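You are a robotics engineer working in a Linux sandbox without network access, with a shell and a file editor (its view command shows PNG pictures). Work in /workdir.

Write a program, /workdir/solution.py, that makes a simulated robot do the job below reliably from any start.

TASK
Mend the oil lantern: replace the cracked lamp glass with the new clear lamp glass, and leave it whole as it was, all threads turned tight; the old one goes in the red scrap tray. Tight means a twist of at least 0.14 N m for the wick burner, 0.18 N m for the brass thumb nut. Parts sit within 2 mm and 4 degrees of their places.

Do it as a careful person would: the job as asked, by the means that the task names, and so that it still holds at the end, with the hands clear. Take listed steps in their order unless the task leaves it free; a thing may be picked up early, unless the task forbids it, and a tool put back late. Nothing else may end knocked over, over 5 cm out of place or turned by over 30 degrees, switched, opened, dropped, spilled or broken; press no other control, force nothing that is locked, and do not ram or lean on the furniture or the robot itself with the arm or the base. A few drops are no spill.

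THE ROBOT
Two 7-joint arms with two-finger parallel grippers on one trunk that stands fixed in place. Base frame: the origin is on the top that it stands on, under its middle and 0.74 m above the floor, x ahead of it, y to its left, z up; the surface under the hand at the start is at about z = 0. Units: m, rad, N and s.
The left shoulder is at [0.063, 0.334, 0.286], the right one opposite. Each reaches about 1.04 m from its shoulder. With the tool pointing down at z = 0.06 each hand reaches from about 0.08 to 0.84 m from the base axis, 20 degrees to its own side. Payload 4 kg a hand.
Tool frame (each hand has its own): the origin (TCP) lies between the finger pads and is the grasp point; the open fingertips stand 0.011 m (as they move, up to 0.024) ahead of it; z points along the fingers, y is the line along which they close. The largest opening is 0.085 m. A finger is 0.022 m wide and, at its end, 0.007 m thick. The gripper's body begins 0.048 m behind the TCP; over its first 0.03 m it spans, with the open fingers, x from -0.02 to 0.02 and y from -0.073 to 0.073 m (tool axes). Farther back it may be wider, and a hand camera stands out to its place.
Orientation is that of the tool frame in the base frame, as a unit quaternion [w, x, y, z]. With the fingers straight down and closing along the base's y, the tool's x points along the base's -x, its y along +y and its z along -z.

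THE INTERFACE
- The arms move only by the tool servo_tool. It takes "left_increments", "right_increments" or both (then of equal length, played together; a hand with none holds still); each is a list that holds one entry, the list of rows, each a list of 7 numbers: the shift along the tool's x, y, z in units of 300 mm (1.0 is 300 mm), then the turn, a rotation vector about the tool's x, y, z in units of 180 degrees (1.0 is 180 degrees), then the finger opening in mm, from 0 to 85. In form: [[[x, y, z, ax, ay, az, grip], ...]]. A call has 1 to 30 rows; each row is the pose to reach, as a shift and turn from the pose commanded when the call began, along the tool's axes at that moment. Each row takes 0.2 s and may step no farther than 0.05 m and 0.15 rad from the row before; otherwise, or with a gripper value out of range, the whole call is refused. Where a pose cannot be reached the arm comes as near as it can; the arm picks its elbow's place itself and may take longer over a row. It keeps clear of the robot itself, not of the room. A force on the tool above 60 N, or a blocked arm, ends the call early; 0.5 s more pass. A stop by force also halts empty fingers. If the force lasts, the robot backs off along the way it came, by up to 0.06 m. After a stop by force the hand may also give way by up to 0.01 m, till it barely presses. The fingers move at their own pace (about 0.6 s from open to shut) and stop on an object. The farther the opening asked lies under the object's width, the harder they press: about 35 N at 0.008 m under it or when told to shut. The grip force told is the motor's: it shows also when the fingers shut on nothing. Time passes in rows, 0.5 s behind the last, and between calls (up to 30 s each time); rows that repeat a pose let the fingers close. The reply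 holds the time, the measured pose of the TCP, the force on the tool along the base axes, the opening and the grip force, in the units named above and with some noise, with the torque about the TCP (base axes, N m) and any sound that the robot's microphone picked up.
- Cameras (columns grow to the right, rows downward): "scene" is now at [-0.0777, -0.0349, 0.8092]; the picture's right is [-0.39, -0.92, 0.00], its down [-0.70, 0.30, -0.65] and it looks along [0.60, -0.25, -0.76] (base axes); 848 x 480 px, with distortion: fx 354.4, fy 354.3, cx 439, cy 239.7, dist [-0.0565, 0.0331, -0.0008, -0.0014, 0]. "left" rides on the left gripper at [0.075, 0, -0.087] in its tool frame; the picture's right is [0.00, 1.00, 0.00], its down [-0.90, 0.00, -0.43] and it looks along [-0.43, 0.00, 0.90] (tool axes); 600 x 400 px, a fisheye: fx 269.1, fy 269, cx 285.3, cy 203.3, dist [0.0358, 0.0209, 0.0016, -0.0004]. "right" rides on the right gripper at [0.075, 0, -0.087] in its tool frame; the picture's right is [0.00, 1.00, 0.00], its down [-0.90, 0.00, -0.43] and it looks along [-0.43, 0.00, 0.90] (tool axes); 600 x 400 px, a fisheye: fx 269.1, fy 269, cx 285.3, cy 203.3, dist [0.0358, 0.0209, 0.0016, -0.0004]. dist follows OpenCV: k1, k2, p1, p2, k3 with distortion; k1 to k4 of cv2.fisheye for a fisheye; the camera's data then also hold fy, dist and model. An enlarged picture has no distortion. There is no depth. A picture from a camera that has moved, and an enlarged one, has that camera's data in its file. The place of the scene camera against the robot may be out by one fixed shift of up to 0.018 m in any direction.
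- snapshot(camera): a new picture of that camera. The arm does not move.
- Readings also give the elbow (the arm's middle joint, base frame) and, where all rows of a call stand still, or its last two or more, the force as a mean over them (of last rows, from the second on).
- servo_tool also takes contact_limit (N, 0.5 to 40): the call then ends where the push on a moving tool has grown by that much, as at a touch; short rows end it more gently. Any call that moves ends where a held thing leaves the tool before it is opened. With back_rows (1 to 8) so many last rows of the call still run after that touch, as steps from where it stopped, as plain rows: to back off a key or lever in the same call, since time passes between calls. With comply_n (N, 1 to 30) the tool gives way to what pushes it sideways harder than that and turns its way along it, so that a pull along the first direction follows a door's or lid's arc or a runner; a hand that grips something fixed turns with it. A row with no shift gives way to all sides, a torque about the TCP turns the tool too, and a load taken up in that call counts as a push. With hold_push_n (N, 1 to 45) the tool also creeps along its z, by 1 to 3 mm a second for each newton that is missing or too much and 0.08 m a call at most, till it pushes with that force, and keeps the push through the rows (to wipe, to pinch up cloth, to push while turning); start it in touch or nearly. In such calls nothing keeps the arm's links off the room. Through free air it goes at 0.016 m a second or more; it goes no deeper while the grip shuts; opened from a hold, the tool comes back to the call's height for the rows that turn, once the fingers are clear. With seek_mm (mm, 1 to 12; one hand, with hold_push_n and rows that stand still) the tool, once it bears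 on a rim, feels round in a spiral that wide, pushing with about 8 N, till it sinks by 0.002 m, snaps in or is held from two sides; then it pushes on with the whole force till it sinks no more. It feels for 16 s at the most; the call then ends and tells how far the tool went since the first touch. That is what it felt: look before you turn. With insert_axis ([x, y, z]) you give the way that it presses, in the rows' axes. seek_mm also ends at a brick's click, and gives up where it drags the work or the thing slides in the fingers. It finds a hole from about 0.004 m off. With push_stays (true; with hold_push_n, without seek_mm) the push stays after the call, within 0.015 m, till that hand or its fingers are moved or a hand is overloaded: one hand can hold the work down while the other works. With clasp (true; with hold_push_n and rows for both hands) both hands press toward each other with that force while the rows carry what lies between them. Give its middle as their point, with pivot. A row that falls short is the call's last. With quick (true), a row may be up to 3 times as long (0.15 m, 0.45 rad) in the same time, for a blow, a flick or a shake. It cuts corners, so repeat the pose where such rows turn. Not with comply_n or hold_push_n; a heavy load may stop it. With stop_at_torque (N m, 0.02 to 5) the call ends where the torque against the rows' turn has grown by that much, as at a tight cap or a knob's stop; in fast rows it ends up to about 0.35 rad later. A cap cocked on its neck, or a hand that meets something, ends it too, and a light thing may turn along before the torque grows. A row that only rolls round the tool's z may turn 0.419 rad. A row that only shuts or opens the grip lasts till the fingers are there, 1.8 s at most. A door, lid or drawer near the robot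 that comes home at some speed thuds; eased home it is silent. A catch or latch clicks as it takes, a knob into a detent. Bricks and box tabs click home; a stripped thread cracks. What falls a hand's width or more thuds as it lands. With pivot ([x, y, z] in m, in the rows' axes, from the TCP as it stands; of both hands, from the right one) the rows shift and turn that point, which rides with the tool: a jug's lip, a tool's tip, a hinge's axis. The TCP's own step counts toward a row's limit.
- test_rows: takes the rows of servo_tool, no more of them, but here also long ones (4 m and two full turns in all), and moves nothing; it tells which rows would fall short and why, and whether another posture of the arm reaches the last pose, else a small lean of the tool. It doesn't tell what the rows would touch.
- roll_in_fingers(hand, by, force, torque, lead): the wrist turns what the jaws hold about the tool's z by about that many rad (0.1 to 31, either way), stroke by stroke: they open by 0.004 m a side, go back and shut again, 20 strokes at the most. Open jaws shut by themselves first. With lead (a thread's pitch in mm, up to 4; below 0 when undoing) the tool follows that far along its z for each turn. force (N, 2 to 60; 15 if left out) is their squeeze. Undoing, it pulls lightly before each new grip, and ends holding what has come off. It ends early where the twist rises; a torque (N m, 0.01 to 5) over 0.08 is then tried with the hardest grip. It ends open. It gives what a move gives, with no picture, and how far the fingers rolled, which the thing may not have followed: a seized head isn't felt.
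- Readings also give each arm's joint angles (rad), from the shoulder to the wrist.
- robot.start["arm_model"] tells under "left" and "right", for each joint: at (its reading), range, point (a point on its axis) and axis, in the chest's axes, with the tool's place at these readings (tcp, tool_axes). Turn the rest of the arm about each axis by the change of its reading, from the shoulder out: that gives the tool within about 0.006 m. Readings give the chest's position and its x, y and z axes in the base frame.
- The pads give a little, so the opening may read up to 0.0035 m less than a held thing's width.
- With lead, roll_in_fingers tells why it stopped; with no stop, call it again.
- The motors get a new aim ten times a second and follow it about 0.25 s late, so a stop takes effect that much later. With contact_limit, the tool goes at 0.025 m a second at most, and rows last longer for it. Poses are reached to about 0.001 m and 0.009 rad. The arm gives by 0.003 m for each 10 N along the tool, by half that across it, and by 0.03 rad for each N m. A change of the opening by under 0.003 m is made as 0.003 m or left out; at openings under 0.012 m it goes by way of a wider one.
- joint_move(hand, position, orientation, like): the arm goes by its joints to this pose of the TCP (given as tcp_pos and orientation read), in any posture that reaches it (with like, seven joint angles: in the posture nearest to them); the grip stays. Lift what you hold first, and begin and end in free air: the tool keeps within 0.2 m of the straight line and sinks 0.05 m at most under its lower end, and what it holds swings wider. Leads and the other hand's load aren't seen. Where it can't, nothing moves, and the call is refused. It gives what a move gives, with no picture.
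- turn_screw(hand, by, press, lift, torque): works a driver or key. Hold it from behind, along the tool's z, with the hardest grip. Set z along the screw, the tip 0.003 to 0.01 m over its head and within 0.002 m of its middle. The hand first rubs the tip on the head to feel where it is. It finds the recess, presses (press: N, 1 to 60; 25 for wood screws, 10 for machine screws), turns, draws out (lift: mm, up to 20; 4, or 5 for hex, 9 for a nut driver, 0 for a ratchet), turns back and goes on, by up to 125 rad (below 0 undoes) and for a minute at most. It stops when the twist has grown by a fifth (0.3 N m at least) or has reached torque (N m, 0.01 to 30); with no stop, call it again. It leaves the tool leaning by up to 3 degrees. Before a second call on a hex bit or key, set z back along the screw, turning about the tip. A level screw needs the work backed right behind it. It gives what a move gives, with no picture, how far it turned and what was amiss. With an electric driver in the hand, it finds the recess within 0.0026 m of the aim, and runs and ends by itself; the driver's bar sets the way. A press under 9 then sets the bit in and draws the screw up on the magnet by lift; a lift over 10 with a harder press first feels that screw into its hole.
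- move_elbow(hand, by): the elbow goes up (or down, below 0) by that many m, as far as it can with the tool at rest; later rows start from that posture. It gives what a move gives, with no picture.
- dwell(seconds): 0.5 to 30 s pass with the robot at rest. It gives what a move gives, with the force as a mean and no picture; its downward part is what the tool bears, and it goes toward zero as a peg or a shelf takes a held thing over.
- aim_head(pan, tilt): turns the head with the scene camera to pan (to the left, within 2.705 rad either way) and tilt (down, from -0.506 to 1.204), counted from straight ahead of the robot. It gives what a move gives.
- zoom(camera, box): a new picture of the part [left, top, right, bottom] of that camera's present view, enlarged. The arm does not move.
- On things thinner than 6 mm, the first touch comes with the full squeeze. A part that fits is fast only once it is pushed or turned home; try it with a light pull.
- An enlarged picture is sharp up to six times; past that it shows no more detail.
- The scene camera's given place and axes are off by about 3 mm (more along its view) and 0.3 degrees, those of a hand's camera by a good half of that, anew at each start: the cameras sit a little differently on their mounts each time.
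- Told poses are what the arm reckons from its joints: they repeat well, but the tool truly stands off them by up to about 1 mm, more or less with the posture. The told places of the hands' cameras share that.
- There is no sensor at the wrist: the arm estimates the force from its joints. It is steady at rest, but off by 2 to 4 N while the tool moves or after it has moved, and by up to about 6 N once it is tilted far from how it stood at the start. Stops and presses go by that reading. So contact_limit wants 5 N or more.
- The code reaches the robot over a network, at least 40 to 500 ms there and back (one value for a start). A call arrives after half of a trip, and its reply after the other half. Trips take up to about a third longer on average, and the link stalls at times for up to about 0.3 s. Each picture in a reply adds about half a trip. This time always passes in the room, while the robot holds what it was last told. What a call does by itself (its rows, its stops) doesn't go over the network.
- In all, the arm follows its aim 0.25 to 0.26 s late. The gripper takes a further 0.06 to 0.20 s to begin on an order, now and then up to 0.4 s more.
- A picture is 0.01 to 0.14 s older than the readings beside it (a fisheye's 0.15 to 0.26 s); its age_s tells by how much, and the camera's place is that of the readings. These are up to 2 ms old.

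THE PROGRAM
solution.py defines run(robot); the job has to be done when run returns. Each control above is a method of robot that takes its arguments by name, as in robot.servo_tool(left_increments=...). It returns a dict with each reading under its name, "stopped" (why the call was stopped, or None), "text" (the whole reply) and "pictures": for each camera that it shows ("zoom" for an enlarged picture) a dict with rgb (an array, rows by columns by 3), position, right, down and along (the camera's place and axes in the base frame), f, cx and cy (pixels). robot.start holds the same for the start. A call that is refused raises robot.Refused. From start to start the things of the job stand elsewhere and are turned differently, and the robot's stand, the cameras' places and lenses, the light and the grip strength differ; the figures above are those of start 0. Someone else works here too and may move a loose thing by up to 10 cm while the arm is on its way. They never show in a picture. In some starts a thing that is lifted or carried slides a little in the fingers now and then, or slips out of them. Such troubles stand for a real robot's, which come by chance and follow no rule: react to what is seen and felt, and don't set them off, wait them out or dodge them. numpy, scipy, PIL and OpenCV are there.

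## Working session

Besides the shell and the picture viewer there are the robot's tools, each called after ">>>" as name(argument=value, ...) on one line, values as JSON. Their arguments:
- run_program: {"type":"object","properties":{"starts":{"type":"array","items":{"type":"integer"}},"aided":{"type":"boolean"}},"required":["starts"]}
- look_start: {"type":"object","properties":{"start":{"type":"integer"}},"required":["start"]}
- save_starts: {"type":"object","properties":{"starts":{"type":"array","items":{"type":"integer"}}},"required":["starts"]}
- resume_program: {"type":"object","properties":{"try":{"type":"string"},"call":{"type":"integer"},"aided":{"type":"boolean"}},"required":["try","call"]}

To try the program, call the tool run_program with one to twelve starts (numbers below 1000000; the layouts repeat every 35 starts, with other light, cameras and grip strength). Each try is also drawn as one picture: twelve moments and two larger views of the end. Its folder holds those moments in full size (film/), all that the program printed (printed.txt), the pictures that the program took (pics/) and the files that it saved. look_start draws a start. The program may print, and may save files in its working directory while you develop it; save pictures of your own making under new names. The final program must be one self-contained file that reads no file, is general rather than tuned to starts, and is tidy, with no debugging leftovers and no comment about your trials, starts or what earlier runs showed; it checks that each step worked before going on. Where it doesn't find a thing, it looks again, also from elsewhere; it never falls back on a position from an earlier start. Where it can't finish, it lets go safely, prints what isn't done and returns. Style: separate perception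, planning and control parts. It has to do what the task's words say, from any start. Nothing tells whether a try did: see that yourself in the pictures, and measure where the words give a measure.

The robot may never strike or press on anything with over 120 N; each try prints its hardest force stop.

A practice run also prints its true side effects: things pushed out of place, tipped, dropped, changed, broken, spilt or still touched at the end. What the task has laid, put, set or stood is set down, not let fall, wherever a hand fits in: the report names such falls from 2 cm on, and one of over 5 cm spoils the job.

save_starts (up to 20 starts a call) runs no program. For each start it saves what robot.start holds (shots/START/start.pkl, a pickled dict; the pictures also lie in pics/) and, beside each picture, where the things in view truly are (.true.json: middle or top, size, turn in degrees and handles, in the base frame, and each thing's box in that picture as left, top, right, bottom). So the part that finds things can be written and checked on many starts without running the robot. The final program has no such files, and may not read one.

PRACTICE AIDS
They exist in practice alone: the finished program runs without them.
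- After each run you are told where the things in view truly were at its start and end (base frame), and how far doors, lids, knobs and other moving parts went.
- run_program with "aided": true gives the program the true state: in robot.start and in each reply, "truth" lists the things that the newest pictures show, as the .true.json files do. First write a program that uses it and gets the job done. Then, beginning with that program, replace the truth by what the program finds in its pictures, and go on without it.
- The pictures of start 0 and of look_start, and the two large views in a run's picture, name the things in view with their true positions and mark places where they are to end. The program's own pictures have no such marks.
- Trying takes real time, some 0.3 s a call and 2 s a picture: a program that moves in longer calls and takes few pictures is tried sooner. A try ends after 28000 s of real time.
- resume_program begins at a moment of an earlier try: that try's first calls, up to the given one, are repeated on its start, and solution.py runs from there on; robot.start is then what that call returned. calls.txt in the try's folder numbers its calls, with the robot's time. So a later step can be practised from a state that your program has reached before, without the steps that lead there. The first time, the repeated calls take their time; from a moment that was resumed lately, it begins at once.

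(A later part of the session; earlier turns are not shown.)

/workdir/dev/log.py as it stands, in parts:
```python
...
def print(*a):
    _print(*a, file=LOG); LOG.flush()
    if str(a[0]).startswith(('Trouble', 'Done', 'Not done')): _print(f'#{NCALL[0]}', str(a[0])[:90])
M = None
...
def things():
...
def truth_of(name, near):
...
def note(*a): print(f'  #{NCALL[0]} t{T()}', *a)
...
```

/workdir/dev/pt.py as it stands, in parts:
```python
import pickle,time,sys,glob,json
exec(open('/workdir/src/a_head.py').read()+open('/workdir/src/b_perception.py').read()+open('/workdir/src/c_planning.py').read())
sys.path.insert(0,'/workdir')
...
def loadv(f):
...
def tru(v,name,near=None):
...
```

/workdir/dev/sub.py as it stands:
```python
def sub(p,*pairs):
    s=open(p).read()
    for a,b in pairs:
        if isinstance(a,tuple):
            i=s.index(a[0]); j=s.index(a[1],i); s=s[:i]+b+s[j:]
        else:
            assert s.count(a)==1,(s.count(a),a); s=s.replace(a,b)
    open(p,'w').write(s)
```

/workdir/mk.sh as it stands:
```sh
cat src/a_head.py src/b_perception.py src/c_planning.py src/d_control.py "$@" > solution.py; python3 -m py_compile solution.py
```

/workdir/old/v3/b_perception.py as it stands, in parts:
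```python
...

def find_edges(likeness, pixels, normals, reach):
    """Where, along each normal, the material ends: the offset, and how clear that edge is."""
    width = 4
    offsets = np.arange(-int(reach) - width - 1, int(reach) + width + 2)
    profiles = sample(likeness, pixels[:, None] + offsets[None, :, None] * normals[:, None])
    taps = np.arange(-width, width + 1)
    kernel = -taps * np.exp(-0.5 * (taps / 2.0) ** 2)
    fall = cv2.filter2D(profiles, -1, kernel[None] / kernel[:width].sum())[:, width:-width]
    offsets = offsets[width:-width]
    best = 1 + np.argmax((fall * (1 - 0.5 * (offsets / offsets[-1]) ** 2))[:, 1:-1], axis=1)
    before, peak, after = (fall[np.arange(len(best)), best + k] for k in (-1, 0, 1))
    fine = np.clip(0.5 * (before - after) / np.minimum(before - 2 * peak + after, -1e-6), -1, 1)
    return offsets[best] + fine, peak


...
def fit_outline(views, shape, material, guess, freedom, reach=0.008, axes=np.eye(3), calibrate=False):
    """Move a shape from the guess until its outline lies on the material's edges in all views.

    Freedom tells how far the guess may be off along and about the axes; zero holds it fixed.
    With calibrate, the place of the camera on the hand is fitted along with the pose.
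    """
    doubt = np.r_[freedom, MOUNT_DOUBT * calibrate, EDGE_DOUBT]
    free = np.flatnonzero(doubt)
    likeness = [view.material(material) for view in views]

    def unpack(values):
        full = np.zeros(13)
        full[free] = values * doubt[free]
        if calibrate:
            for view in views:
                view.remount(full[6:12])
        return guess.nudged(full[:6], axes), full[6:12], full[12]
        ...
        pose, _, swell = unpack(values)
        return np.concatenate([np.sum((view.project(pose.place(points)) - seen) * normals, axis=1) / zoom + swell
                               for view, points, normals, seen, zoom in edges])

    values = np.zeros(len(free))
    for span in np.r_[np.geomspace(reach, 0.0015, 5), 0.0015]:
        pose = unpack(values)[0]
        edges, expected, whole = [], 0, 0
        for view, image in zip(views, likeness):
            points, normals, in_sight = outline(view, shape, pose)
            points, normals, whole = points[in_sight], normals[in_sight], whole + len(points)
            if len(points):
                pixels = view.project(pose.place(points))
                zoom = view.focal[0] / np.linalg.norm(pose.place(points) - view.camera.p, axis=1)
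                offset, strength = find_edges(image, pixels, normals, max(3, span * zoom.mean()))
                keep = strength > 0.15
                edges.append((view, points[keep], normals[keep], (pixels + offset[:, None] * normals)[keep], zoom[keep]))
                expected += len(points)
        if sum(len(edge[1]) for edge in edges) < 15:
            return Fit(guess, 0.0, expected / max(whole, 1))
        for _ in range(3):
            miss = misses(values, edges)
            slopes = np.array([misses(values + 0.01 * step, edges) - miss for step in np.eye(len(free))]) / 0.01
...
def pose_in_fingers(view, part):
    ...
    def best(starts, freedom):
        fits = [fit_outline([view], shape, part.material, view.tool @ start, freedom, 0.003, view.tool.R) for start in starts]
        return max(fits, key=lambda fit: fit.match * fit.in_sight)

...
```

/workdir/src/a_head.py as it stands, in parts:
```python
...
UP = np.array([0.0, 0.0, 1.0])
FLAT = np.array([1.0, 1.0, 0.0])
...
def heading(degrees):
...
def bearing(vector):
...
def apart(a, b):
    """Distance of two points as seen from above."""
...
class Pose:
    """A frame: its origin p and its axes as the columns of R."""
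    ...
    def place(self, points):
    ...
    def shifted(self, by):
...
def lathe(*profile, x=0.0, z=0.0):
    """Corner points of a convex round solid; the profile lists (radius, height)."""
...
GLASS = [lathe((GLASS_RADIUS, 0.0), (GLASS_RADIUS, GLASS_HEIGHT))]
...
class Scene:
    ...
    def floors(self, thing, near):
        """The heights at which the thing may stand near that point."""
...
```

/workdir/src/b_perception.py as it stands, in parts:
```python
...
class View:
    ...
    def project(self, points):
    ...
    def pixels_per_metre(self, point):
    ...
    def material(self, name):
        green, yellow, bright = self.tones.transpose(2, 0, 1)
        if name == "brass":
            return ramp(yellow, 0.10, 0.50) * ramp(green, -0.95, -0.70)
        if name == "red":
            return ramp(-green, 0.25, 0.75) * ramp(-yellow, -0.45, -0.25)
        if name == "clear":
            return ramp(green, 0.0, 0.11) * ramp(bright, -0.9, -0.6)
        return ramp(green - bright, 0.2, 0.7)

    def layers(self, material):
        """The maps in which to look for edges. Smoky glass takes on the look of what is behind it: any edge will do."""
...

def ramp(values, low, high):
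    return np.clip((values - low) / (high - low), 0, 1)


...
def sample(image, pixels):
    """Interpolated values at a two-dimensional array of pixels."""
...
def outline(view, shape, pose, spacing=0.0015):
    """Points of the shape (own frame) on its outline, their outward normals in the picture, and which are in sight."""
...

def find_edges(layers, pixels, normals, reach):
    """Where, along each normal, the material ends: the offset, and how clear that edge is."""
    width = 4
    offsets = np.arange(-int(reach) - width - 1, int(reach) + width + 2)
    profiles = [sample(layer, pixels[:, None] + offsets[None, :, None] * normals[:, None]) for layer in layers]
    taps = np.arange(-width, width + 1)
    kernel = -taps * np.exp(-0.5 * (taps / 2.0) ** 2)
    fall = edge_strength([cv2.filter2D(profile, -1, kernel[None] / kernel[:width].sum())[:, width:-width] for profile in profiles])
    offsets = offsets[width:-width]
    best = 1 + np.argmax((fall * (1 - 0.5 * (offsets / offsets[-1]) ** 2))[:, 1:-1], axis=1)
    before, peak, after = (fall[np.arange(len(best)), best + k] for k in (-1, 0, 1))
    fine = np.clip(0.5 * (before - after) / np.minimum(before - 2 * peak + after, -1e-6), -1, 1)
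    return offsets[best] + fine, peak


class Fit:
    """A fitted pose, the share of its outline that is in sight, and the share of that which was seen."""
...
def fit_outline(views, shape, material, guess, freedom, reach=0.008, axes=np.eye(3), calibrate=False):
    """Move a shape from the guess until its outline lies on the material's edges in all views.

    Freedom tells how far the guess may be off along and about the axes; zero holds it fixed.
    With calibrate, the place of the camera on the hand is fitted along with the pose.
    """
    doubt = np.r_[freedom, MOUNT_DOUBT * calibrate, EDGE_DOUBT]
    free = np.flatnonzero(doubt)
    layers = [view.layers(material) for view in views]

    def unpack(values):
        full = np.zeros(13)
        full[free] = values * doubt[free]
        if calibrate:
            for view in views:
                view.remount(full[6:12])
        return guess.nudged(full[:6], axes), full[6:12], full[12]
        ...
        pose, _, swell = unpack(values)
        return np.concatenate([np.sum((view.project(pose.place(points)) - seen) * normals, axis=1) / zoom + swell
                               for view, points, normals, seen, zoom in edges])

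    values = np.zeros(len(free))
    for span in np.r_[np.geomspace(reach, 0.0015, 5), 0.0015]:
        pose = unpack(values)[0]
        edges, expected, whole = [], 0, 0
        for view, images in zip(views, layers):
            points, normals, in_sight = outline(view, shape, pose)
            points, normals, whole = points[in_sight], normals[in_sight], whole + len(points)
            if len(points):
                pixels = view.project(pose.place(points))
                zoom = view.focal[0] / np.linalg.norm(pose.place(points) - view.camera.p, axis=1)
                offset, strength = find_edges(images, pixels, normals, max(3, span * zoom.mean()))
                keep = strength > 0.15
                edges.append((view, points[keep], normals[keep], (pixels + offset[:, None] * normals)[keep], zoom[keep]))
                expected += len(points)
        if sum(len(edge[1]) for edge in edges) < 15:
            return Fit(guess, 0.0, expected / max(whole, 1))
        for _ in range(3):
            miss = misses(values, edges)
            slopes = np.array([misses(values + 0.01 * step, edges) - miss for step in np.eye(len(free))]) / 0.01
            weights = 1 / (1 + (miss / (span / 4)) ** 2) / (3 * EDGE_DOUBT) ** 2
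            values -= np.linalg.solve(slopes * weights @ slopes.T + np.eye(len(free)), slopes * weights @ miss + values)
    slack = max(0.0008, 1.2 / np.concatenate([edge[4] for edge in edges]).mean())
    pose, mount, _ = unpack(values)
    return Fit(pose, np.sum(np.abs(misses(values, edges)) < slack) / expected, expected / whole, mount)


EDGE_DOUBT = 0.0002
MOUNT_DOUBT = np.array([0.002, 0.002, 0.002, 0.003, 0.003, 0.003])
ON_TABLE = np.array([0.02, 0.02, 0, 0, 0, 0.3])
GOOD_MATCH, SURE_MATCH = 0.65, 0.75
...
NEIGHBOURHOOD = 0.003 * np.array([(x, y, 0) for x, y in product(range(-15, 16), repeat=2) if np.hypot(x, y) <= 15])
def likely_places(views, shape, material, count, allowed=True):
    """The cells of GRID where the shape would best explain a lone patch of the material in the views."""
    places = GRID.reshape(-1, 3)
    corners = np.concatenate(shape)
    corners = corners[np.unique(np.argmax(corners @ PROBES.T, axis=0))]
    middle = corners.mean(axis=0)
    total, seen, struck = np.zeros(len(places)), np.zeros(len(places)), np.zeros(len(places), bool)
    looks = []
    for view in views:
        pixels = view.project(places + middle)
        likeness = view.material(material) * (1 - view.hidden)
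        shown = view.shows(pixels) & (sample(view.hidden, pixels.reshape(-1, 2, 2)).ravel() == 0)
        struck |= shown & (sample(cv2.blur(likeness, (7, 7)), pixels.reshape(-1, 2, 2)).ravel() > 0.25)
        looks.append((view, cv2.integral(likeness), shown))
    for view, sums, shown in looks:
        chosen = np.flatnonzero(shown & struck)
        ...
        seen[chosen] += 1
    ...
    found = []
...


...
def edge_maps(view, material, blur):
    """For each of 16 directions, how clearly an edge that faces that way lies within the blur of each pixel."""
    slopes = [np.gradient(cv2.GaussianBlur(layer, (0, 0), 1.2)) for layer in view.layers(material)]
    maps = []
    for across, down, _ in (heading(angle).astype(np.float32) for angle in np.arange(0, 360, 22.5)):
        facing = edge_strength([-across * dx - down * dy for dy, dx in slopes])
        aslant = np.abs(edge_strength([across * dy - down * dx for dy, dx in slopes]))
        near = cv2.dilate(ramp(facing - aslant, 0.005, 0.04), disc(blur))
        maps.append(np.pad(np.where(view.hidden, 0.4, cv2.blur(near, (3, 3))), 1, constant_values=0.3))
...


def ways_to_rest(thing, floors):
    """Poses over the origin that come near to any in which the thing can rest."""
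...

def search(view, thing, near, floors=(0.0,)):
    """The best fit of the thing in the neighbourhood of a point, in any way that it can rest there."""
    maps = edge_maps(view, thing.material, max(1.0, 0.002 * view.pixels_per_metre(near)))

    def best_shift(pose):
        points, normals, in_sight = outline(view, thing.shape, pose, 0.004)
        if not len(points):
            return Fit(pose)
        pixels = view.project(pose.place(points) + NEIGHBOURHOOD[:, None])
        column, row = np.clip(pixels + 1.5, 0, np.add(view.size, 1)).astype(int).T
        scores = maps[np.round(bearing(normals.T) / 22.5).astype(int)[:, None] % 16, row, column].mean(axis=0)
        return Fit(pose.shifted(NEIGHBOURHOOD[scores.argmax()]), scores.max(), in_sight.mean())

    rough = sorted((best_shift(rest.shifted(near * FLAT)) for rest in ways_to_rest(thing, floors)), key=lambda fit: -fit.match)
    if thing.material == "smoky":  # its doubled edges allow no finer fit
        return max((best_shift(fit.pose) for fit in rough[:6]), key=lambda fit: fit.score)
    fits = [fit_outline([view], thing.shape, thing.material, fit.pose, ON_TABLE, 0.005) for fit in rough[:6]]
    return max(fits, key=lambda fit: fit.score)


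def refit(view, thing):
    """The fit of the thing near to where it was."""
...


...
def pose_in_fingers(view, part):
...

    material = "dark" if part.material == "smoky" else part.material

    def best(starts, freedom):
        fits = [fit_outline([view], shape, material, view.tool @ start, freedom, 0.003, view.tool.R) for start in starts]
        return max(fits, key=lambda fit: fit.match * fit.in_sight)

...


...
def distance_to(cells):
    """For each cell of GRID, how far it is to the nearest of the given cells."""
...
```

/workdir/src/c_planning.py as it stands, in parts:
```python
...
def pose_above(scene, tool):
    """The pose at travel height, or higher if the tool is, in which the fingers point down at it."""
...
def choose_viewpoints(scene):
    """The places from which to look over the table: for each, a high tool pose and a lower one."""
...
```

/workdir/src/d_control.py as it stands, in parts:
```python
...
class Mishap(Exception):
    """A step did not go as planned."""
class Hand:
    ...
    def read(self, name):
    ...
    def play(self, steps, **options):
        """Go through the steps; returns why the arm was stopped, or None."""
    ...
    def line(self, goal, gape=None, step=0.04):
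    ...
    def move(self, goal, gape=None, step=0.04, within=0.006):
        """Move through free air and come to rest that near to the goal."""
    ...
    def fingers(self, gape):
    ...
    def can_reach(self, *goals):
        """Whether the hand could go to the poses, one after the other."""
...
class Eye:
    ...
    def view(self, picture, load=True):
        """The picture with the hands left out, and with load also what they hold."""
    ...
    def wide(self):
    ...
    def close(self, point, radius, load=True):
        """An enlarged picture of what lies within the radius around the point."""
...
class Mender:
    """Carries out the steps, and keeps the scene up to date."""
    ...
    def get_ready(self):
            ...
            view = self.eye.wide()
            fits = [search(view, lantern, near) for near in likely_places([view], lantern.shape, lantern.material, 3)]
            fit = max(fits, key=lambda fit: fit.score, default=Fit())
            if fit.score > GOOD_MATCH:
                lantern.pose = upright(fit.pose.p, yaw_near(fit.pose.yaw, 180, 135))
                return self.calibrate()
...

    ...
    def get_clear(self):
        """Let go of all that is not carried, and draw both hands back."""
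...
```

```bash
cd /workdir && python3 - <<'E'
exec(open('dev/sub.py').read())
sub('src/b_perception.py',
 (('''        return ramp(green - bright, 0.2, 0.7)''','def ramp('),'''        return 1.5 * green - 0.2 * yellow - bright  # smoky glass dims and greys what is behind it


'''),
 ('def find_edges(layers, pixels','def find_edges(likeness, pixels'),
 (('    profiles = [sample(layer','    offsets = offsets[width:-width]'),'''    profiles = sample(likeness, pixels[:, None] + offsets[None, :, None] * normals[:, None])
    taps = np.arange(-width, width + 1)
    kernel = -taps * np.exp(-0.5 * (taps / 2.0) ** 2)
    fall = cv2.filter2D(profiles, -1, kernel[None] / kernel[:width].sum())[:, width:-width]
'''),
 ('layers = [view.layers(material) for view in views]','likeness = [view.material(material) for view in views]'),
 ('for view, images in zip(views, layers):','for view, image in zip(views, likeness):'),
 ('find_edges(images, pixels','find_edges(image, pixels'),
 (('    slopes = [np.gradient','        near = cv2.dilate'),'''    dy, dx = np.gradient(cv2.GaussianBlur(view.material(material), (0, 0), 1.2))
    maps = []
    for across, down, _ in (heading(angle).astype(np.float32) for angle in np.arange(0, 360, 22.5)):
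        facing, aslant = -across * dx - down * dy, np.abs(across * dy - down * dx)
'''),
 (('def search(view','def refit('),'''def search(view, thing, near, floors=(0.0,)):
    """The best fit of the thing in the neighbourhood of a point, in any way that it can rest there."""
    maps = edge_maps(view, thing.material, max(1.0, 0.002 * view.pixels_per_metre(near)))
    guesses = []
    for rest in ways_to_rest(thing, floors):
        pose = rest.shifted(near * FLAT)
        points, normals, _ = outline(view, thing.shape, pose, 0.004)
        if len(points):
            pixels = view.project(pose.place(points) + NEIGHBOURHOOD[:, None])
            column, row = np.clip(pixels + 1.5, 0, np.add(view.size, 1)).astype(int).T
            scores = maps[np.round(bearing(normals.T) / 22.5).astype(int)[:, None] % 16, row, column].mean(axis=0)
            guesses.append(Fit(pose.shifted(NEIGHBOURHOOD[scores.argmax()]), scores.max(), 1.0))
    fits = [fit_outline([view], thing.shape, thing.material, guess.pose, ON_TABLE, 0.005) for guess in best_first(guesses)[:6]]
    return best_first(fits)[0]


def best_first(fits):
    return sorted(fits, key=lambda fit: -fit.score) or [Fit(Pose())]


'''),
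 ('''    material = "dark" if part.material == "smoky" else part.material

''',''),('fit_outline([view], shape, material, view.tool @ start','fit_outline([view], shape, part.material, view.tool @ start'),
 ('slack = max(0.0008, 1.2 /','slack = max(SLACK if material == "smoky" else 0.0008, 1.2 /'),
 ('EDGE_DOUBT = 0.0002\n','EDGE_DOUBT = 0.0002\nSLACK = 0.002\n'),
 ('likeness = view.material(material) * (1 - view.hidden)','likeness = np.clip(view.material(material), 0, 1) * (1 - view.hidden)'),
 )
E
cat > t25.py <<'E'
exec(open('dev/pt.py').read())
pos='017_start28/v295 017_start32/v211 017_start36/v181 016_start24/v183 016_start24/v185 017_start31/v206 016_start18/v182 016_start18/v186 016_start18/v190 016_start12/v122 016_start12/v126 017_start33/v168 017_start37/v188'.split()
neg=[('017_start33/v016','tray'),('017_start36/v016','tray'),('017_start35/v261','L'),('017_start35/v275','L'),('016_start18/v182','L'),('016_start18/v190','L'),('017_start31/v206','L'),('017_start31/v206',(0.45,-0.42)),('017_start31/v206',(0.25,0)),('017_start35/v278',(0.255,-.245)),('017_start35/v270',(.16,-.1))]
for SLACK,r in ((.002,.026),(.002,.0248),(.0025,.0248),(.003,.026)):
    o=[];e=[]
    for f in pos:
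        v=loadv(f); s=v.scene; s.old_glass.body=GLASS; t=tru(v,'cracked'); near=np.array(t['centre'])*FLAT+[.015,-.01,0]; fl=s.floors(s.old_glass,near); s.old_glass.body=[lathe((r,0.0005),(r,.0895))]
        fit=search(v,s.old_glass,near,fl); o.append(f"{fit.score:.2f}/{np.linalg.norm(fit.pose.place(.045*UP)-np.array(t['centre']))*1000:.0f}")
    for f,w in neg:
        v=loadv(f); s=v.scene; near=np.array(tru(v,'tray')['centre'])*FLAT if w=='tray' else s.lantern.pose.place((.035,0,0)) if w=='L' else np.r_[w,0]
        fl=s.floors(s.old_glass,near); s.old_glass.body=[lathe((r,0.0005),(r,.0895))]
        fit=search(v,s.old_glass,near,fl); e.append(f"{fit.score:.2f}")
    print(SLACK,r,'pos',*o,'\n  neg',*e)
for f in pos:
    v=loadv(f); t=tru(v,'cracked')
    if v.picture.get('model')=='fisheye': print(f,[round(apart(p,np.array(t['centre']))*1000) for p in likely_places([v],GLASS,'smoky',5,distance_to(v.scene.table)<0.02)])
E
python3 t25.py
```

```text
0.002 0.026 pos 0.67/1 0.82/2 0.61/1 0.59/3 0.54/2 0.44/22 0.30/27 0.49/25 0.53/26 0.59/38 0.39/1 0.72/1 0.66/1 
  neg 0.51 0.49 0.55 0.34 0.66 0.43 0.58 0.52 0.68 0.25 0.56
0.002 0.0248 pos 0.72/1 0.83/2 0.55/1 0.52/2 0.62/24 0.51/2 0.37/2 0.47/26 0.45/26 0.64/38 0.36/61 0.71/2 0.75/2 
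  neg 0.50 0.50 0.62 0.38 0.71 0.52 0.74 0.48 0.58 0.25 0.60
0.0025 0.0248 pos 0.80/1 0.91/2 0.59/1 0.57/2 0.64/24 0.55/2 0.38/2 0.47/26 0.46/26 0.66/38 0.40/62 0.77/2 0.85/2 
  neg 0.50 0.50 0.62 0.38 0.72 0.52 0.88 0.52 0.58 0.25 0.60
0.003 0.026 pos 0.91/1 0.97/2 0.67/1 0.60/3 0.58/22 0.56/26 0.38/27 0.51/25 0.61/26 0.76/38 0.46/1 0.82/1 0.81/1 
  neg 0.51 0.49 0.55 0.34 0.79 0.52 0.70 0.56 0.68 0.27 0.59
017_start36/v181 [281, 5, 257, 293, 35]
016_start24/v183 [9, 286, 311, 267, 32]
016_start24/v185 [7, 267, 32, 242, 276]
017_start31/v206 [266, 290, 29, 262, 42]
016_start18/v182 [430, 434, 408, 405, 34]
016_start18/v186 [429, 429, 26, 404, 53]
016_start18/v190 [266, 288, 332, 232, 308]
016_start12/v122 [10, 363, 192, 74, 98]
016_start12/v126 [45, 385, 212, 367, 94]
```

```bash
cd /workdir && python3 - <<'E'
exec(open('dev/sub.py').read())
sub('src/b_perception.py',
 (('''        return 1.5 * green - 0.2 * yellow''','def ramp('),'''        return ramp(green - bright, 0.2, 0.7)

    def layers(self, material):
        """The maps in which to look for edges. Smoky glass takes on the look of what is behind it: any edge will do."""
        return cv2.split(self.tones / np.float32(0.7)) if material == "smoky" else [self.material(material)]


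def edge_strength(falls):
    """One measure from how steeply each layer falls outward; among several layers, a rise counts as well."""
    return falls[0] if len(falls) == 1 else np.linalg.norm(falls, axis=0)


'''),
 ('def find_edges(likeness, pixels','def find_edges(layers, pixels'),
 (('    profiles = sample(likeness','    offsets = offsets[width:-width]'),'''    profiles = [sample(layer, pixels[:, None] + offsets[None, :, None] * normals[:, None]) for layer in layers]
    taps = np.arange(-width, width + 1)
    kernel = -taps * np.exp(-0.5 * (taps / 2.0) ** 2)
    fall = edge_strength([cv2.filter2D(profile, -1, kernel[None] / kernel[:width].sum())[:, width:-width] for profile in profiles])
'''),
 ('likeness = [view.material(material) for view in views]','layers = [view.layers(material) for view in views]'),
 ('for view, image in zip(views, likeness):','for view, images in zip(views, layers):'),
 ('find_edges(image, pixels','find_edges(images, pixels'),
 (('    dy, dx = np.gradient','        near = cv2.dilate'),'''    slopes = [np.gradient(cv2.GaussianBlur(layer, (0, 0), 1.2)) for layer in view.layers(material)]
    maps = []
    for across, down, _ in (heading(angle).astype(np.float32) for angle in np.arange(0, 360, 22.5)):
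        facing = edge_strength([-across * dx - down * dy for dy, dx in slopes])
        aslant = np.abs(edge_strength([across * dy - down * dx for dy, dx in slopes]))
'''),
 ('''    def best(starts, freedom):
        fits = [fit_outline([view], shape, part.material,''','''    material = "dark" if part.material == "smoky" else part.material

    def best(starts, freedom):
        fits = [fit_outline([view], shape, material,'''),
 ('likeness = np.clip(view.material(material), 0, 1) * (1 - view.hidden)','likeness = view.material(material) * (1 - view.hidden)'),
 ('SLACK = 0.002\n','SLACK = 0.0025\n'),
 )
sub('src/d_control.py',(('''            fits = [search(view, lantern, near)''','            if fit.score > GOOD_MATCH:\n                lantern.pose = upright'),'''            fit = best_first(search(view, lantern, near) for near in likely_places([view], lantern.shape, lantern.material, 3))[0]
'''))
E
python3 t25.py | head -8
cat > dev/drop.py <<'E'


import random
RND = random.Random(os.urandom(8))
DROPS = {}
QUOTA = {'thumb nut': (0.0, 0), 'hood': (0.8, 2), 'cracked glass': (1.0, 3), 'clear glass': (0.6, 1)}
SEEN = set()
STEP = [0]
_do2 = Mender.do
def do(self, action, thing):
    if not self.scene.held: STEP[0] += 1
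    _do2(self, action, thing)
Mender.do = do
_travel = Mender.travel
def travel(self, goal, gape=None):
    part, right = self.scene.held, self.right
    if part and STEP[0] not in SEEN:
        SEEN.add(STEP[0]); chance, most = QUOTA[part.name]
        if DROPS.get(part.name, 0) < most and RND.random() < chance:
            DROPS[part.name] = DROPS.get(part.name, 0) + 1
            left = RND.uniform(0.03, 0.3); whole = left
            for target in (pose_above(self.scene, right.aim), pose_above(self.scene, goal)):
                far = np.linalg.norm(target.p - right.aim.p)
                if far < left and target.p[2] > right.aim.p[2] + 0.005:
                    right.move(target); left -= far; continue
                steps = right.line(target); steps = steps[:max(1, round(len(steps) * min(1, left / max(far, 1e-3))))]
                break
            steps[-1] = (steps[-1][0], part.grip.width + 0.008)
            right.play(steps + steps[-1:]); right.fingers(0)
            note('DROP', part.name, round(whole * 1000), right.pose.p * 1000); SAMPLE.append(part)
            raise Mishap('test drop')
    _travel(self, goal, gape)
Mender.travel = travel
SAMPLE = []
def tr(self):
    note('truth', '; '.join(f"{t['name'][:14]} {np.round(np.array(t['centre']) * 1000)} t{t['tilt']} y{t['yaw']}" for t in things() if 'centre' in t and any(n in t['name'] for n in ('nut', 'hood', 'glass', 'tank'))))
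_recover = Mender.recover
def recover(self):
    part = SAMPLE.pop() if SAMPLE else None
    if part is self.scene.old_glass:
        self.get_clear()
        for choices in choose_viewpoints(self.scene)[:4]:
            vp = next((pose for pose in choices if self.right.can_reach(pose)), None)
            if vp:
                self.travel(vp); self.eye.wide(); note('SAMPLE wide'); t = truth_of('cracked', vp.p)
                if t: self.eye.close(np.array(t['centre']) + [RND.uniform(-.015, .015), RND.uniform(-.015, .015), 0], 0.1); note('SAMPLE at')
                if RND.random() < 0.4: self.eye.close(self.scene.lantern.pose.place((0.035, 0, 0.045)), 0.1); note('SAMPLE lantern')
    try: _recover(self)
    finally: tr(self)
Mender.recover = recover
_put = Mender.put_on
def put_on(self, part):
    if part in self.scene.nuts and STOP_EARLY: raise SystemExit
    _put(self, part)
Mender.put_on = put_on
STOP_EARLY = True
MOST_MISHAPS = 14
_run = run
def run(robot):
    try: _run(robot)
    except SystemExit: print('Done: up to the nuts')
E
sed -i "s/        _print(f'#{NCALL\[0\]}'/XX/; s/if str(a\[0\]).startswith(('Trouble', 'Done', 'Not done')):/if str(a[0]).startswith(('Done', 'Not done')):/" dev/log.py; sh mk.sh dev/log.py dev/drop.py
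```

```text
0.002 0.026 pos 0.55/39 0.55/27 0.67/3 0.46/7 0.64/23 0.87/2 0.90/2 0.86/2 0.86/1 0.69/38 0.81/2 0.69/1 0.60/1 
  neg 0.59 0.58 1.00 0.86 0.84 0.58 0.89 0.63 0.70 0.42 0.76
0.002 0.0248 pos 0.57/40 0.56/27 0.60/3 0.56/3 0.50/4 0.79/2 0.77/3 0.77/3 0.85/2 0.74/6 0.77/2 0.73/2 0.60/2 
  neg 0.56 0.56 0.91 0.87 0.97 0.48 0.91 0.64 0.68 0.37 0.69
0.0025 0.0248 pos 0.66/40 0.61/27 0.65/3 0.59/3 0.51/4 0.82/2 0.82/3 0.80/3 0.89/2 0.80/6 0.78/2 0.81/2 0.70/2 
  neg 0.57 0.56 0.91 0.87 0.97 0.53 0.96 0.65 0.68 0.44 0.72
0.003 0.026 pos 0.71/39 0.70/1 0.78/3 0.61/7 0.69/23 0.88/2 0.92/2 0.88/2 0.87/1 0.78/38 0.92/2 0.73/1 0.77/1 
  neg 0.59 0.58 1.00 0.86 0.96 0.72 0.92 0.69 0.72 0.48 0.78
```

>>> run_program(starts=[38,39,40,41,42,43,44,45,46,47,49,50], aided=true)

```text
start 38: the program ran to its end; ended at 402 s after 250 calls; force stops 0; side effects: ln glass old broken; ln glass old was dropped, not set down; picture: runs/018_start38/film.png
truly, at the start (base frame, m): clear lamp glass middle [0.501, -0.084, 0.045], turned -12.0 degrees; lantern hood middle [0.559, -0.262, 0.149], turned 135.0 degrees; brass thumb nut middle [0.593, -0.296, 0.147], turned 135.0 degrees; brass thumb nut middle [0.524, -0.227, 0.147], turned 135.0 degrees; cracked lamp glass middle [0.559, -0.262, 0.081], turned 135.0 degrees; red scrap tray top [0.707, -0.382, 0.004], turned 135.0 degrees; notched end panel middle [0.258, 0.039, 0.092], turned 135.0 degrees; notched end panel middle [0.216, -0.003, 0.092], turned 135.0 degrees; lantern leaflet middle [0.43, -0.524, 0.133], turned 143.0 degrees; clear wide panel middle [0.173, -0.046, 0.092], turned 135.0 degrees; grooved post middle [0.127, 0.103, 0.104], turned 135.0 degrees; clear wide panel middle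 [0.131, -0.088, 0.092], turned 135.0 degrees
truly, at the end (base frame, m): clear lamp glass middle [0.501, -0.084, 0.045], turned -12.0 degrees; lantern hood middle [0.376, -0.139, 0.029], turned -179.0 degrees; wick burner middle [0.558, -0.262, 0.052], turned 135.0 degrees; brass thumb nut middle [0.395, -0.219, 0.018], turned -130.0 degrees; brass thumb nut middle [0.561, -0.394, 0.018], turned -128.0 degrees; cracked lamp glass middle [11.262, -1.272, -60.781], turned -92.0 degrees; red scrap tray top [0.707, -0.381, 0.004], turned 135.0 degrees; lantern tank middle [0.558, -0.262, 0.071], turned 135.0 degrees; lantern leaflet middle [0.43, -0.524, 0.133], turned 143.0 degrees; red scrap tray middle [0.707, -0.381, 0.015], turned 135.0 degrees; notched end panel middle [0.258, 0.039, 0.092], turned 135.0 degrees
#250 Not done: the cracked glass is not in the scrap tray; the clear glass is not fitted; the h
wall 915

start 39: the program ran to its end; ended at 782 s after 504 calls; force stops 0; side effects: ln glass broken; ln glass old was dropped, not set down; picture: runs/018_start39/film.png
truly, at the start (base frame, m): clear lamp glass middle [0.505, -0.131, 0.045], turned 158.0 degrees; lantern hood middle [0.559, -0.262, 0.149], turned 135.0 degrees; brass thumb nut middle [0.593, -0.296, 0.147], turned 135.0 degrees; brass thumb nut middle [0.524, -0.227, 0.147], turned 135.0 degrees; cracked lamp glass middle [0.559, -0.262, 0.081], turned 135.0 degrees; red scrap tray top [0.707, -0.382, 0.004], turned 135.0 degrees; lantern leaflet middle [0.448, -0.511, 0.133], turned 152.0 degrees; notched end panel middle [0.258, 0.039, 0.092], turned 135.0 degrees; notched end panel middle [0.216, -0.003, 0.092], turned 135.0 degrees; clear wide panel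 middle [0.173, -0.046, 0.092], turned 135.0 degrees; lantern tank middle [0.559, -0.262, 0.071], turned 135.0 degrees; clear wide panel middle [0.131, -0.088, 0.092], turned 135.0 degrees; grooved post middle [0.127, 0.103, 0.104], turned 135.0 degrees
truly, at the end (base frame, m): clear lamp glass middle [11.971, -0.603, -60.737], turned -16.0 degrees; lantern hood middle [0.391, -0.084, 0.029], turned 114.0 degrees; wick burner middle [0.559, -0.263, 0.052], turned 136.0 degrees; brass thumb nut middle [0.414, -0.19, 0.018], turned -125.0 degrees; brass thumb nut middle [0.395, -0.274, 0.018], turned -123.0 degrees; cracked lamp glass middle [0.692, -0.349, 0.03], turned -44.0 degrees; red scrap tray top [0.708, -0.381, 0.004], turned 135.0 degrees; lantern tank middle [0.559, -0.263, 0.071], turned 136.0 degrees; red scrap tray middle [0.708, -0.381, 0.015], turned 135.0 degrees; notched end panel middle [0.258, 0.039, 0.092], turned 135.0 degrees; lantern leaflet middle [0.448, -0.511, 0.133], turned 152.0 degrees
#504 Not done: the clear glass is not fitted; the hood is not fitted; the thumb nuts are not bo
wall 1299

start 40: the program ran to its end; ended at 750 s after 467 calls; force stops 0; side effects: none; picture: runs/018_start40/film.png
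truly, at the start (base frame, m): clear lamp glass middle [0.341, -0.047, 0.045], turned -131.0 degrees; lantern hood middle [0.559, -0.262, 0.149], turned 135.0 degrees; brass thumb nut middle [0.593, -0.296, 0.147], turned 135.0 degrees; brass thumb nut middle [0.524, -0.227, 0.147], turned 135.0 degrees; cracked lamp glass middle [0.559, -0.262, 0.081], turned 135.0 degrees; red scrap tray top [0.707, -0.382, 0.004], turned 135.0 degrees; lantern leaflet middle [0.465, -0.458, 0.133], turned 136.0 degrees; notched end panel middle [0.258, 0.039, 0.092], turned 135.0 degrees; notched end panel middle [0.216, -0.003, 0.092], turned 135.0 degrees; lantern tank middle [0.559, -0.262, 0.071], turned 135.0 degrees; clear wide panel middle [0.173, -0.046, 0.092], turned 135.0 degrees; red scrap tray middle [0.707, -0.382, 0.015], turned 135.0 degrees; clear wide panel middle [0.131, -0.088, 0.092], turned 135.0 degrees; grooved post middle [0.127, 0.103, 0.104], turned 135.0 degrees
truly, at the end (base frame, m): clear lamp glass middle [0.341, -0.047, 0.045], turned -131.0 degrees; lantern hood middle [0.292, -0.135, 0.019], turned 179.0 degrees; brass thumb nut middle [0.416, -0.174, 0.018], turned -105.0 degrees; brass thumb nut middle [0.352, -0.164, 0.018], turned -123.0 degrees; cracked lamp glass middle [0.559, -0.264, 0.081], turned 136.0 degrees; red scrap tray top [0.707, -0.382, 0.004], turned 135.0 degrees; clear wide panel middle [0.171, -0.047, 0.092], turned 135.0 degrees; notched end panel middle [0.216, -0.003, 0.092], turned 135.0 degrees; clear wide panel middle [0.131, -0.088, 0.092], turned 135.0 degrees; notched end panel middle [0.258, 0.039, 0.092], turned 135.0 degrees; grooved post middle [0.081, 0.057, 0.104], turned 135.0 degrees; grooved post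 middle [0.127, 0.103, 0.104], turned 135.0 degrees; grooved post middle [0.036, 0.103, 0.104], turned 135.0 degrees; grooved post middle [0.081, 0.148, 0.104], turned 135.0 degrees; lantern tank middle [0.559, -0.264, 0.071], turned 136.0 degrees; lantern leaflet middle [0.465, -0.458, 0.133], turned 136.0 degrees
#467 Not done: the cracked glass is not in the scrap tray; the clear glass is not fitted; the h
wall 1354

start 41: the program ran to its end; ended at 466 s after 257 calls; force stops 1, the hardest at 71 N; side effects: none; picture: runs/018_start41/film.png
truly, at the start (base frame, m): clear lamp glass middle [0.477, -0.174, 0.045], turned -89.0 degrees; lantern hood middle [0.559, -0.262, 0.149], turned 135.0 degrees; brass thumb nut middle [0.593, -0.296, 0.147], turned 135.0 degrees; brass thumb nut middle [0.524, -0.227, 0.147], turned 135.0 degrees; cracked lamp glass middle [0.559, -0.262, 0.081], turned 135.0 degrees; red scrap tray top [0.707, -0.382, 0.004], turned 135.0 degrees; lantern leaflet middle [0.435, -0.441, 0.133], turned 127.0 degrees; notched end panel middle [0.258, 0.039, 0.092], turned 135.0 degrees; notched end panel middle [0.216, -0.003, 0.092], turned 135.0 degrees; clear wide panel middle [0.173, -0.046, 0.092], turned 135.0 degrees
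truly, at the end (base frame, m): clear lamp glass middle [0.482, -0.172, 0.045], turned -88.0 degrees; lantern hood middle [0.435, -0.221, 0.029], turned 142.0 degrees; wick burner middle [0.559, -0.262, 0.052], turned 136.0 degrees; brass thumb nut middle [0.385, -0.135, 0.018], turned -126.0 degrees; brass thumb nut middle [0.425, -0.081, 0.018], turned -79.0 degrees; cracked lamp glass middle [0.582, -0.423, 0.026], turned -136.0 degrees; red scrap tray top [0.708, -0.381, 0.004], turned 134.0 degrees; lantern leaflet middle [0.434, -0.443, 0.133], turned 127.0 degrees; lantern tank middle [0.559, -0.262, 0.071], turned 136.0 degrees; red scrap tray middle [0.708, -0.381, 0.015], turned 134.0 degrees; notched end panel middle [0.256, 0.037, 0.092], turned 135.0 degrees
#257 Not done: the cracked glass is not in the scrap tray; the clear glass is not fitted; the h
wall 972

start 42: the program ran to its end; ended at 615 s after 450 calls; force stops 0; side effects: ln glass broken; picture: runs/018_start42/film.png
truly, at the start (base frame, m): clear lamp glass middle [0.466, -0.164, 0.045], turned 121.0 degrees; lantern hood middle [0.559, -0.262, 0.149], turned 135.0 degrees; brass thumb nut middle [0.593, -0.296, 0.147], turned 135.0 degrees; brass thumb nut middle [0.524, -0.227, 0.147], turned 135.0 degrees; cracked lamp glass middle [0.559, -0.262, 0.081], turned 135.0 degrees; red scrap tray top [0.707, -0.382, 0.004], turned 135.0 degrees; lantern leaflet middle [0.395, -0.515, 0.133], turned 126.0 degrees; lantern tank middle [0.559, -0.262, 0.071], turned 135.0 degrees; notched end panel middle [0.258, 0.039, 0.092], turned 135.0 degrees; notched end panel middle [0.216, -0.003, 0.092], turned 135.0 degrees; red scrap tray middle [0.707, -0.382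, 0.015], turned 135.0 degrees; clear wide panel middle [0.173, -0.046, 0.092], turned 135.0 degrees; clear wide panel middle [0.131, -0.088, 0.092], turned 135.0 degrees
truly, at the end (base frame, m): clear lamp glass middle [11.957, -0.605, -60.725], turned 111.0 degrees; lantern hood middle [0.338, -0.114, 0.029], turned -153.0 degrees; wick burner middle [0.558, -0.263, 0.052], turned 136.0 degrees; brass thumb nut middle [0.585, -0.419, 0.018], turned -126.0 degrees; brass thumb nut middle [0.395, -0.225, 0.018], turned -124.0 degrees; cracked lamp glass middle [0.684, -0.356, 0.03], turned -31.0 degrees; red scrap tray top [0.708, -0.384, 0.004], turned 135.0 degrees; lantern tank middle [0.558, -0.263, 0.071], turned 136.0 degrees; red scrap tray middle [0.708, -0.384, 0.015], turned 135.0 degrees; notched end panel middle [0.258, 0.039, 0.092], turned 135.0 degrees
#450 Not done: the clear glass is not fitted; the hood is not fitted; the thumb nuts are not bo
wall 1162

start 43: the program ran to its end; ended at 590 s after 374 calls; force stops 1, the hardest at 95 N; side effects: ln glass old was dropped, not set down; picture: runs/018_start43/film.png
truly, at the start (base frame, m): clear lamp glass middle [0.4, -0.069, 0.045], turned 16.0 degrees; lantern hood middle [0.559, -0.262, 0.149], turned 135.0 degrees; brass thumb nut middle [0.593, -0.296, 0.147], turned 135.0 degrees; brass thumb nut middle [0.524, -0.227, 0.147], turned 135.0 degrees; cracked lamp glass middle [0.559, -0.262, 0.081], turned 135.0 degrees; red scrap tray top [0.707, -0.382, 0.004], turned 135.0 degrees; lantern leaflet middle [0.46, -0.506, 0.133], turned 143.0 degrees; notched end panel middle [0.258, 0.039, 0.092], turned 135.0 degrees; notched end panel middle [0.216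, -0.003, 0.092], turned 135.0 degrees; lantern tank middle [0.559, -0.262, 0.071], turned 135.0 degrees; clear wide panel middle [0.173, -0.046, 0.092], turned 135.0 degrees; red scrap tray middle [0.707, -0.382, 0.015], turned 135.0 degrees; grooved post middle [0.127, 0.103, 0.104], turned 135.0 degrees
truly, at the end (base frame, m): clear lamp glass middle [0.4, -0.069, 0.045], turned 16.0 degrees; lantern hood middle [0.352, -0.153, 0.029], turned 138.0 degrees; wick burner middle [0.559, -0.263, 0.052], turned 136.0 degrees; brass thumb nut middle [0.429, -0.196, 0.013], turned -59.0 degrees; brass thumb nut middle [0.43, -0.16, 0.018], turned -79.0 degrees; cracked lamp glass middle [0.418, -0.235, 0.025], turned -90.0 degrees; red scrap tray top [0.707, -0.382, 0.004], turned 135.0 degrees; lantern tank middle [0.559, -0.263, 0.071], turned 136.0 degrees; red scrap tray middle [0.707, -0.382, 0.015], turned 135.0 degrees; notched end panel middle [0.256, 0.037, 0.092], turned 135.0 degrees; lantern leaflet middle [0.452, -0.517, 0.133], turned 145.0 degrees
#374 Not done: the cracked glass is not in the scrap tray; the clear glass is not fitted; the h
wall 1103

start 44: the program ran to its end; ended at 343 s after 190 calls; force stops 0; side effects: none; picture: runs/018_start44/film.png
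truly, at the start (base frame, m): clear lamp glass middle [0.506, -0.126, 0.045], turned -166.0 degrees; lantern hood middle [0.559, -0.262, 0.149], turned 135.0 degrees; brass thumb nut middle [0.593, -0.296, 0.147], turned 135.0 degrees; brass thumb nut middle [0.524, -0.227, 0.147], turned 135.0 degrees; cracked lamp glass middle [0.559, -0.262, 0.081], turned 135.0 degrees; red scrap tray top [0.707, -0.382, 0.004], turned 135.0 degrees; lantern leaflet middle [0.443, -0.497, 0.133], turned 133.0 degrees; notched end panel middle [0.258, 0.039, 0.092], turned 135.0 degrees; notched end panel middle [0.216, -0.003, 0.092], turned 135.0 degrees; lantern tank middle [0.559, -0.262, 0.071], turned 135.0 degrees; clear wide panel middle [0.173, -0.046, 0.092], turned 135.0 degrees; clear wide panel middle [0.131, -0.088, 0.092], turned 135.0 degrees
truly, at the end (base frame, m): clear lamp glass middle [0.506, -0.126, 0.045], turned -166.0 degrees; lantern hood middle [0.317, -0.28, 0.019], turned -48.0 degrees; wick burner middle [0.558, -0.262, 0.052], turned 135.0 degrees; brass thumb nut middle [0.409, -0.206, 0.018], turned -128.0 degrees; brass thumb nut middle [0.425, -0.136, 0.018], turned -121.0 degrees; cracked lamp glass middle [0.559, -0.262, 0.081], turned 135.0 degrees; red scrap tray top [0.707, -0.382, 0.004], turned 135.0 degrees; lantern tank middle [0.558, -0.262, 0.071], turned 135.0 degrees; lantern leaflet middle [0.444, -0.498, 0.133], turned 133.0 degrees; red scrap tray middle [0.707, -0.382, 0.015], turned 135.0 degrees; notched end panel middle [0.258, 0.039, 0.092], turned 135.0 degrees
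#190 Not done: the cracked glass is not in the scrap tray; the clear glass is not fitted; the h
wall 818

start 45: the program ran to its end; ended at 644 s after 428 calls; force stops 0; side effects: none; picture: runs/018_start45/film.png
truly, at the start (base frame, m): clear lamp glass middle [0.49, -0.121, 0.045], turned 91.0 degrees; lantern hood middle [0.559, -0.262, 0.149], turned 135.0 degrees; brass thumb nut middle [0.593, -0.296, 0.147], turned 135.0 degrees; brass thumb nut middle [0.524, -0.227, 0.147], turned 135.0 degrees; cracked lamp glass middle [0.559, -0.262, 0.081], turned 135.0 degrees; red scrap tray top [0.707, -0.382, 0.004], turned 135.0 degrees; lantern leaflet middle [0.422, -0.46, 0.133], turned 149.0 degrees; lantern tank middle [0.559, -0.262, 0.071], turned 135.0 degrees; notched end panel middle [0.258, 0.039, 0.092], turned 135.0 degrees; notched end panel middle [0.216, -0.003, 0.092], turned 135.0 degrees; red scrap tray middle [0.707, -0.382, 0.015], turned 135.0 degrees; clear wide panel middle [0.173, -0.046, 0.092], turned 135.0 degrees
truly, at the end (base frame, m): clear lamp glass middle [0.558, -0.263, 0.081], turned -25.0 degrees; lantern hood middle [0.557, -0.263, 0.149], turned 135.0 degrees; wick burner middle [0.558, -0.262, 0.052], turned 135.0 degrees; brass thumb nut middle [0.404, -0.21, 0.018], turned -125.0 degrees; brass thumb nut middle [0.41, -0.135, 0.018], turned -122.0 degrees; cracked lamp glass middle [0.706, -0.379, 0.049], turned -137.0 degrees; red scrap tray top [0.707, -0.382, 0.004], turned 135.0 degrees; lantern tank middle [0.558, -0.262, 0.071], turned 135.0 degrees; lantern leaflet middle [0.422, -0.46, 0.133], turned 149.0 degrees; red scrap tray middle [0.707, -0.382, 0.015], turned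 135.0 degrees; notched end panel middle [0.258, 0.039, 0.092], turned 135.0 degrees; notched end panel middle [0.216, -0.003, 0.092], turned 135.0 degrees
#428 Done: up to the nuts

start 46: the program ran to its end; ended at 397 s after 231 calls; force stops 0; side effects: ln glass old broken; ln glass old was dropped, not set down; picture: runs/018_start46/film.png
truly, at the start (base frame, m): clear lamp glass middle [0.516, -0.167, 0.045], turned -26.0 degrees; lantern hood middle [0.594, -0.297, 0.149], turned 135.0 degrees; brass thumb nut middle [0.629, -0.332, 0.147], turned 135.0 degrees; brass thumb nut middle [0.559, -0.262, 0.147], turned 135.0 degrees; cracked lamp glass middle [0.594, -0.297, 0.081], turned 135.0 degrees; red scrap tray top [0.743, -0.417, 0.004], turned 135.0 degrees; lantern leaflet middle [0.461, -0.442, 0.133], turned 133.0 degrees; notched end panel middle [0.293, 0.004, 0.092], turned 135.0 degrees; notched end panel middle [0.251, -0.039, 0.092], turned 135.0 degrees; clear wide panel middle [0.209, -0.081, 0.092], turned 135.0 degrees; grooved post middle [0.162, 0.067, 0.104], turned 135.0 degrees
truly, at the end (base frame, m): clear lamp glass middle [0.516, -0.167, 0.045], turned -26.0 degrees; lantern hood middle [0.511, -0.25, 0.029], turned 102.0 degrees; wick burner middle [0.594, -0.298, 0.052], turned 136.0 degrees; brass thumb nut middle [0.427, -0.154, 0.018], turned -126.0 degrees; brass thumb nut middle [0.435, -0.085, 0.018], turned -105.0 degrees; cracked lamp glass middle [11.236, -1.291, -60.743], turned 66.0 degrees; red scrap tray top [0.743, -0.417, 0.004], turned 135.0 degrees; lantern leaflet middle [0.461, -0.442, 0.133], turned 133.0 degrees; lantern tank middle [0.594, -0.298, 0.071], turned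 136.0 degrees; red scrap tray middle [0.743, -0.417, 0.015], turned 135.0 degrees; notched end panel middle [0.293, 0.004, 0.092], turned 135.0 degrees
#231 Not done: the cracked glass is not in the scrap tray; the clear glass is not fitted; the h
wall 842

start 47: the program ran to its end; ended at 650 s after 411 calls; force stops 0; side effects: ln scrap was pushed out of place; picture: runs/018_start47/film.png
truly, at the start (base frame, m): clear lamp glass middle [0.43, -0.112, 0.045], turned -41.0 degrees; lantern hood middle [0.559, -0.262, 0.149], turned 135.0 degrees; brass thumb nut middle [0.593, -0.296, 0.147], turned 135.0 degrees; brass thumb nut middle [0.524, -0.227, 0.147], turned 135.0 degrees; cracked lamp glass middle [0.559, -0.262, 0.081], turned 135.0 degrees; red scrap tray top [0.707, -0.382, 0.004], turned 135.0 degrees; lantern leaflet middle [0.483, -0.477, 0.133], turned 126.0 degrees; notched end panel middle [0.258, 0.039, 0.092], turned 135.0 degrees; notched end panel middle [0.216, -0.003, 0.092], turned 135.0 degrees; clear wide panel middle [0.173, -0.046, 0.092], turned 135.0 degrees; grooved post middle [0.127, 0.103, 0.104], turned 135.0 degrees; clear wide panel middle [0.131, -0.088, 0.092], turned 135.0 degrees
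truly, at the end (base frame, m): clear lamp glass middle [0.559, -0.262, 0.081], turned -109.0 degrees; lantern hood middle [0.558, -0.262, 0.149], turned 134.0 degrees; wick burner middle [0.559, -0.262, 0.052], turned 135.0 degrees; brass thumb nut middle [0.376, -0.205, 0.018], turned -130.0 degrees; brass thumb nut middle [0.351, -0.131, 0.018], turned -123.0 degrees; cracked lamp glass middle [0.716, -0.364, 0.03], turned -47.0 degrees; red scrap tray top [0.683, -0.351, 0.004], turned -137.0 degrees; lantern tank middle [0.559, -0.262, 0.071], turned 135.0 degrees; red scrap tray middle [0.683, -0.351, 0.015], turned -137.0 degrees; lantern leaflet middle [0.483, -0.477, 0.133], turned 126.0 degrees; notched end panel middle [0.258, 0.039, 0.092], turned 135.0 degrees; notched end panel middle [0.216, -0.003, 0.092], turned 135.0 degrees
#411 Done: up to the nuts

start 49: the program ran to its end; ended at 377 s after 190 calls; force stops 0; side effects: none; picture: runs/018_start49/film.png
truly, at the start (base frame, m): clear lamp glass middle [0.464, -0.123, 0.045], turned 84.0 degrees; lantern hood middle [0.559, -0.262, 0.149], turned 135.0 degrees; brass thumb nut middle [0.593, -0.296, 0.147], turned 135.0 degrees; brass thumb nut middle [0.524, -0.227, 0.147], turned 135.0 degrees; cracked lamp glass middle [0.559, -0.262, 0.081], turned 135.0 degrees; red scrap tray top [0.707, -0.382, 0.004], turned 135.0 degrees; lantern leaflet middle [0.375, -0.365, 0.133], turned 129.0 degrees; notched end panel middle [0.258, 0.039, 0.092], turned 135.0 degrees; notched end panel middle [0.216, -0.003, 0.092], turned 135.0 degrees; lantern tank middle [0.559, -0.262, 0.071], turned 135.0 degrees; clear wide panel middle [0.173, -0.046, 0.092], turned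 135.0 degrees
truly, at the end (base frame, m): clear lamp glass middle [0.462, -0.115, 0.045], turned 79.0 degrees; lantern hood middle [0.418, -0.236, 0.019], turned -176.0 degrees; wick burner middle [0.559, -0.263, 0.052], turned 136.0 degrees; brass thumb nut middle [0.39, -0.1, 0.018], turned -147.0 degrees; brass thumb nut middle [0.657, -0.474, 0.018], turned -120.0 degrees; cracked lamp glass middle [0.559, -0.263, 0.081], turned 136.0 degrees; red scrap tray top [0.707, -0.382, 0.004], turned 135.0 degrees; lantern leaflet middle [0.374, -0.365, 0.133], turned 129.0 degrees; lantern tank middle [0.559, -0.263, 0.071], turned 136.0 degrees; red scrap tray middle [0.707, -0.382, 0.015], turned 135.0 degrees; notched end panel middle [0.258, 0.039, 0.092], turned 135.0 degrees
#190 Not done: the cracked glass is not in the scrap tray; the clear glass is not fitted; the h
wall 830

start 50: the program ran to its end; ended at 365 s after 187 calls; force stops 0; side effects: none; picture: runs/018_start50/film.png
truly, at the start (base frame, m): clear lamp glass middle [0.469, -0.154, 0.045], turned -66.0 degrees; lantern hood middle [0.559, -0.262, 0.149], turned 135.0 degrees; brass thumb nut middle [0.593, -0.296, 0.147], turned 135.0 degrees; brass thumb nut middle [0.524, -0.227, 0.147], turned 135.0 degrees; cracked lamp glass middle [0.559, -0.262, 0.081], turned 135.0 degrees; red scrap tray top [0.707, -0.382, 0.004], turned 135.0 degrees; lantern leaflet middle [0.373, -0.364, 0.133], turned 135.0 degrees; notched end panel middle [0.258, 0.039, 0.092], turned 135.0 degrees; notched end panel middle [0.216, -0.003, 0.092], turned 135.0 degrees; lantern tank middle [0.559, -0.262, 0.071], turned 135.0 degrees; clear wide panel middle [0.173, -0.046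, 0.092], turned 135.0 degrees
truly, at the end (base frame, m): clear lamp glass middle [0.469, -0.154, 0.045], turned -66.0 degrees; lantern hood middle [0.572, -0.372, 0.019], turned 158.0 degrees; wick burner middle [0.559, -0.262, 0.052], turned 135.0 degrees; brass thumb nut middle [0.39, -0.129, 0.018], turned -150.0 degrees; brass thumb nut middle [0.425, -0.065, 0.018], turned -80.0 degrees; cracked lamp glass middle [0.559, -0.262, 0.081], turned 135.0 degrees; red scrap tray top [0.707, -0.382, 0.004], turned 135.0 degrees; lantern leaflet middle [0.372, -0.365, 0.133], turned 135.0 degrees; lantern tank middle [0.559, -0.262, 0.071], turned 135.0 degrees; red scrap tray middle [0.707, -0.382, 0.015], turned 135.0 degrees; notched end panel middle [0.258, 0.039, 0.092], turned 135.0 degrees
#187 Not done: the cracked glass is not in the scrap tray; the clear glass is not fitted; the h
wall 835
```

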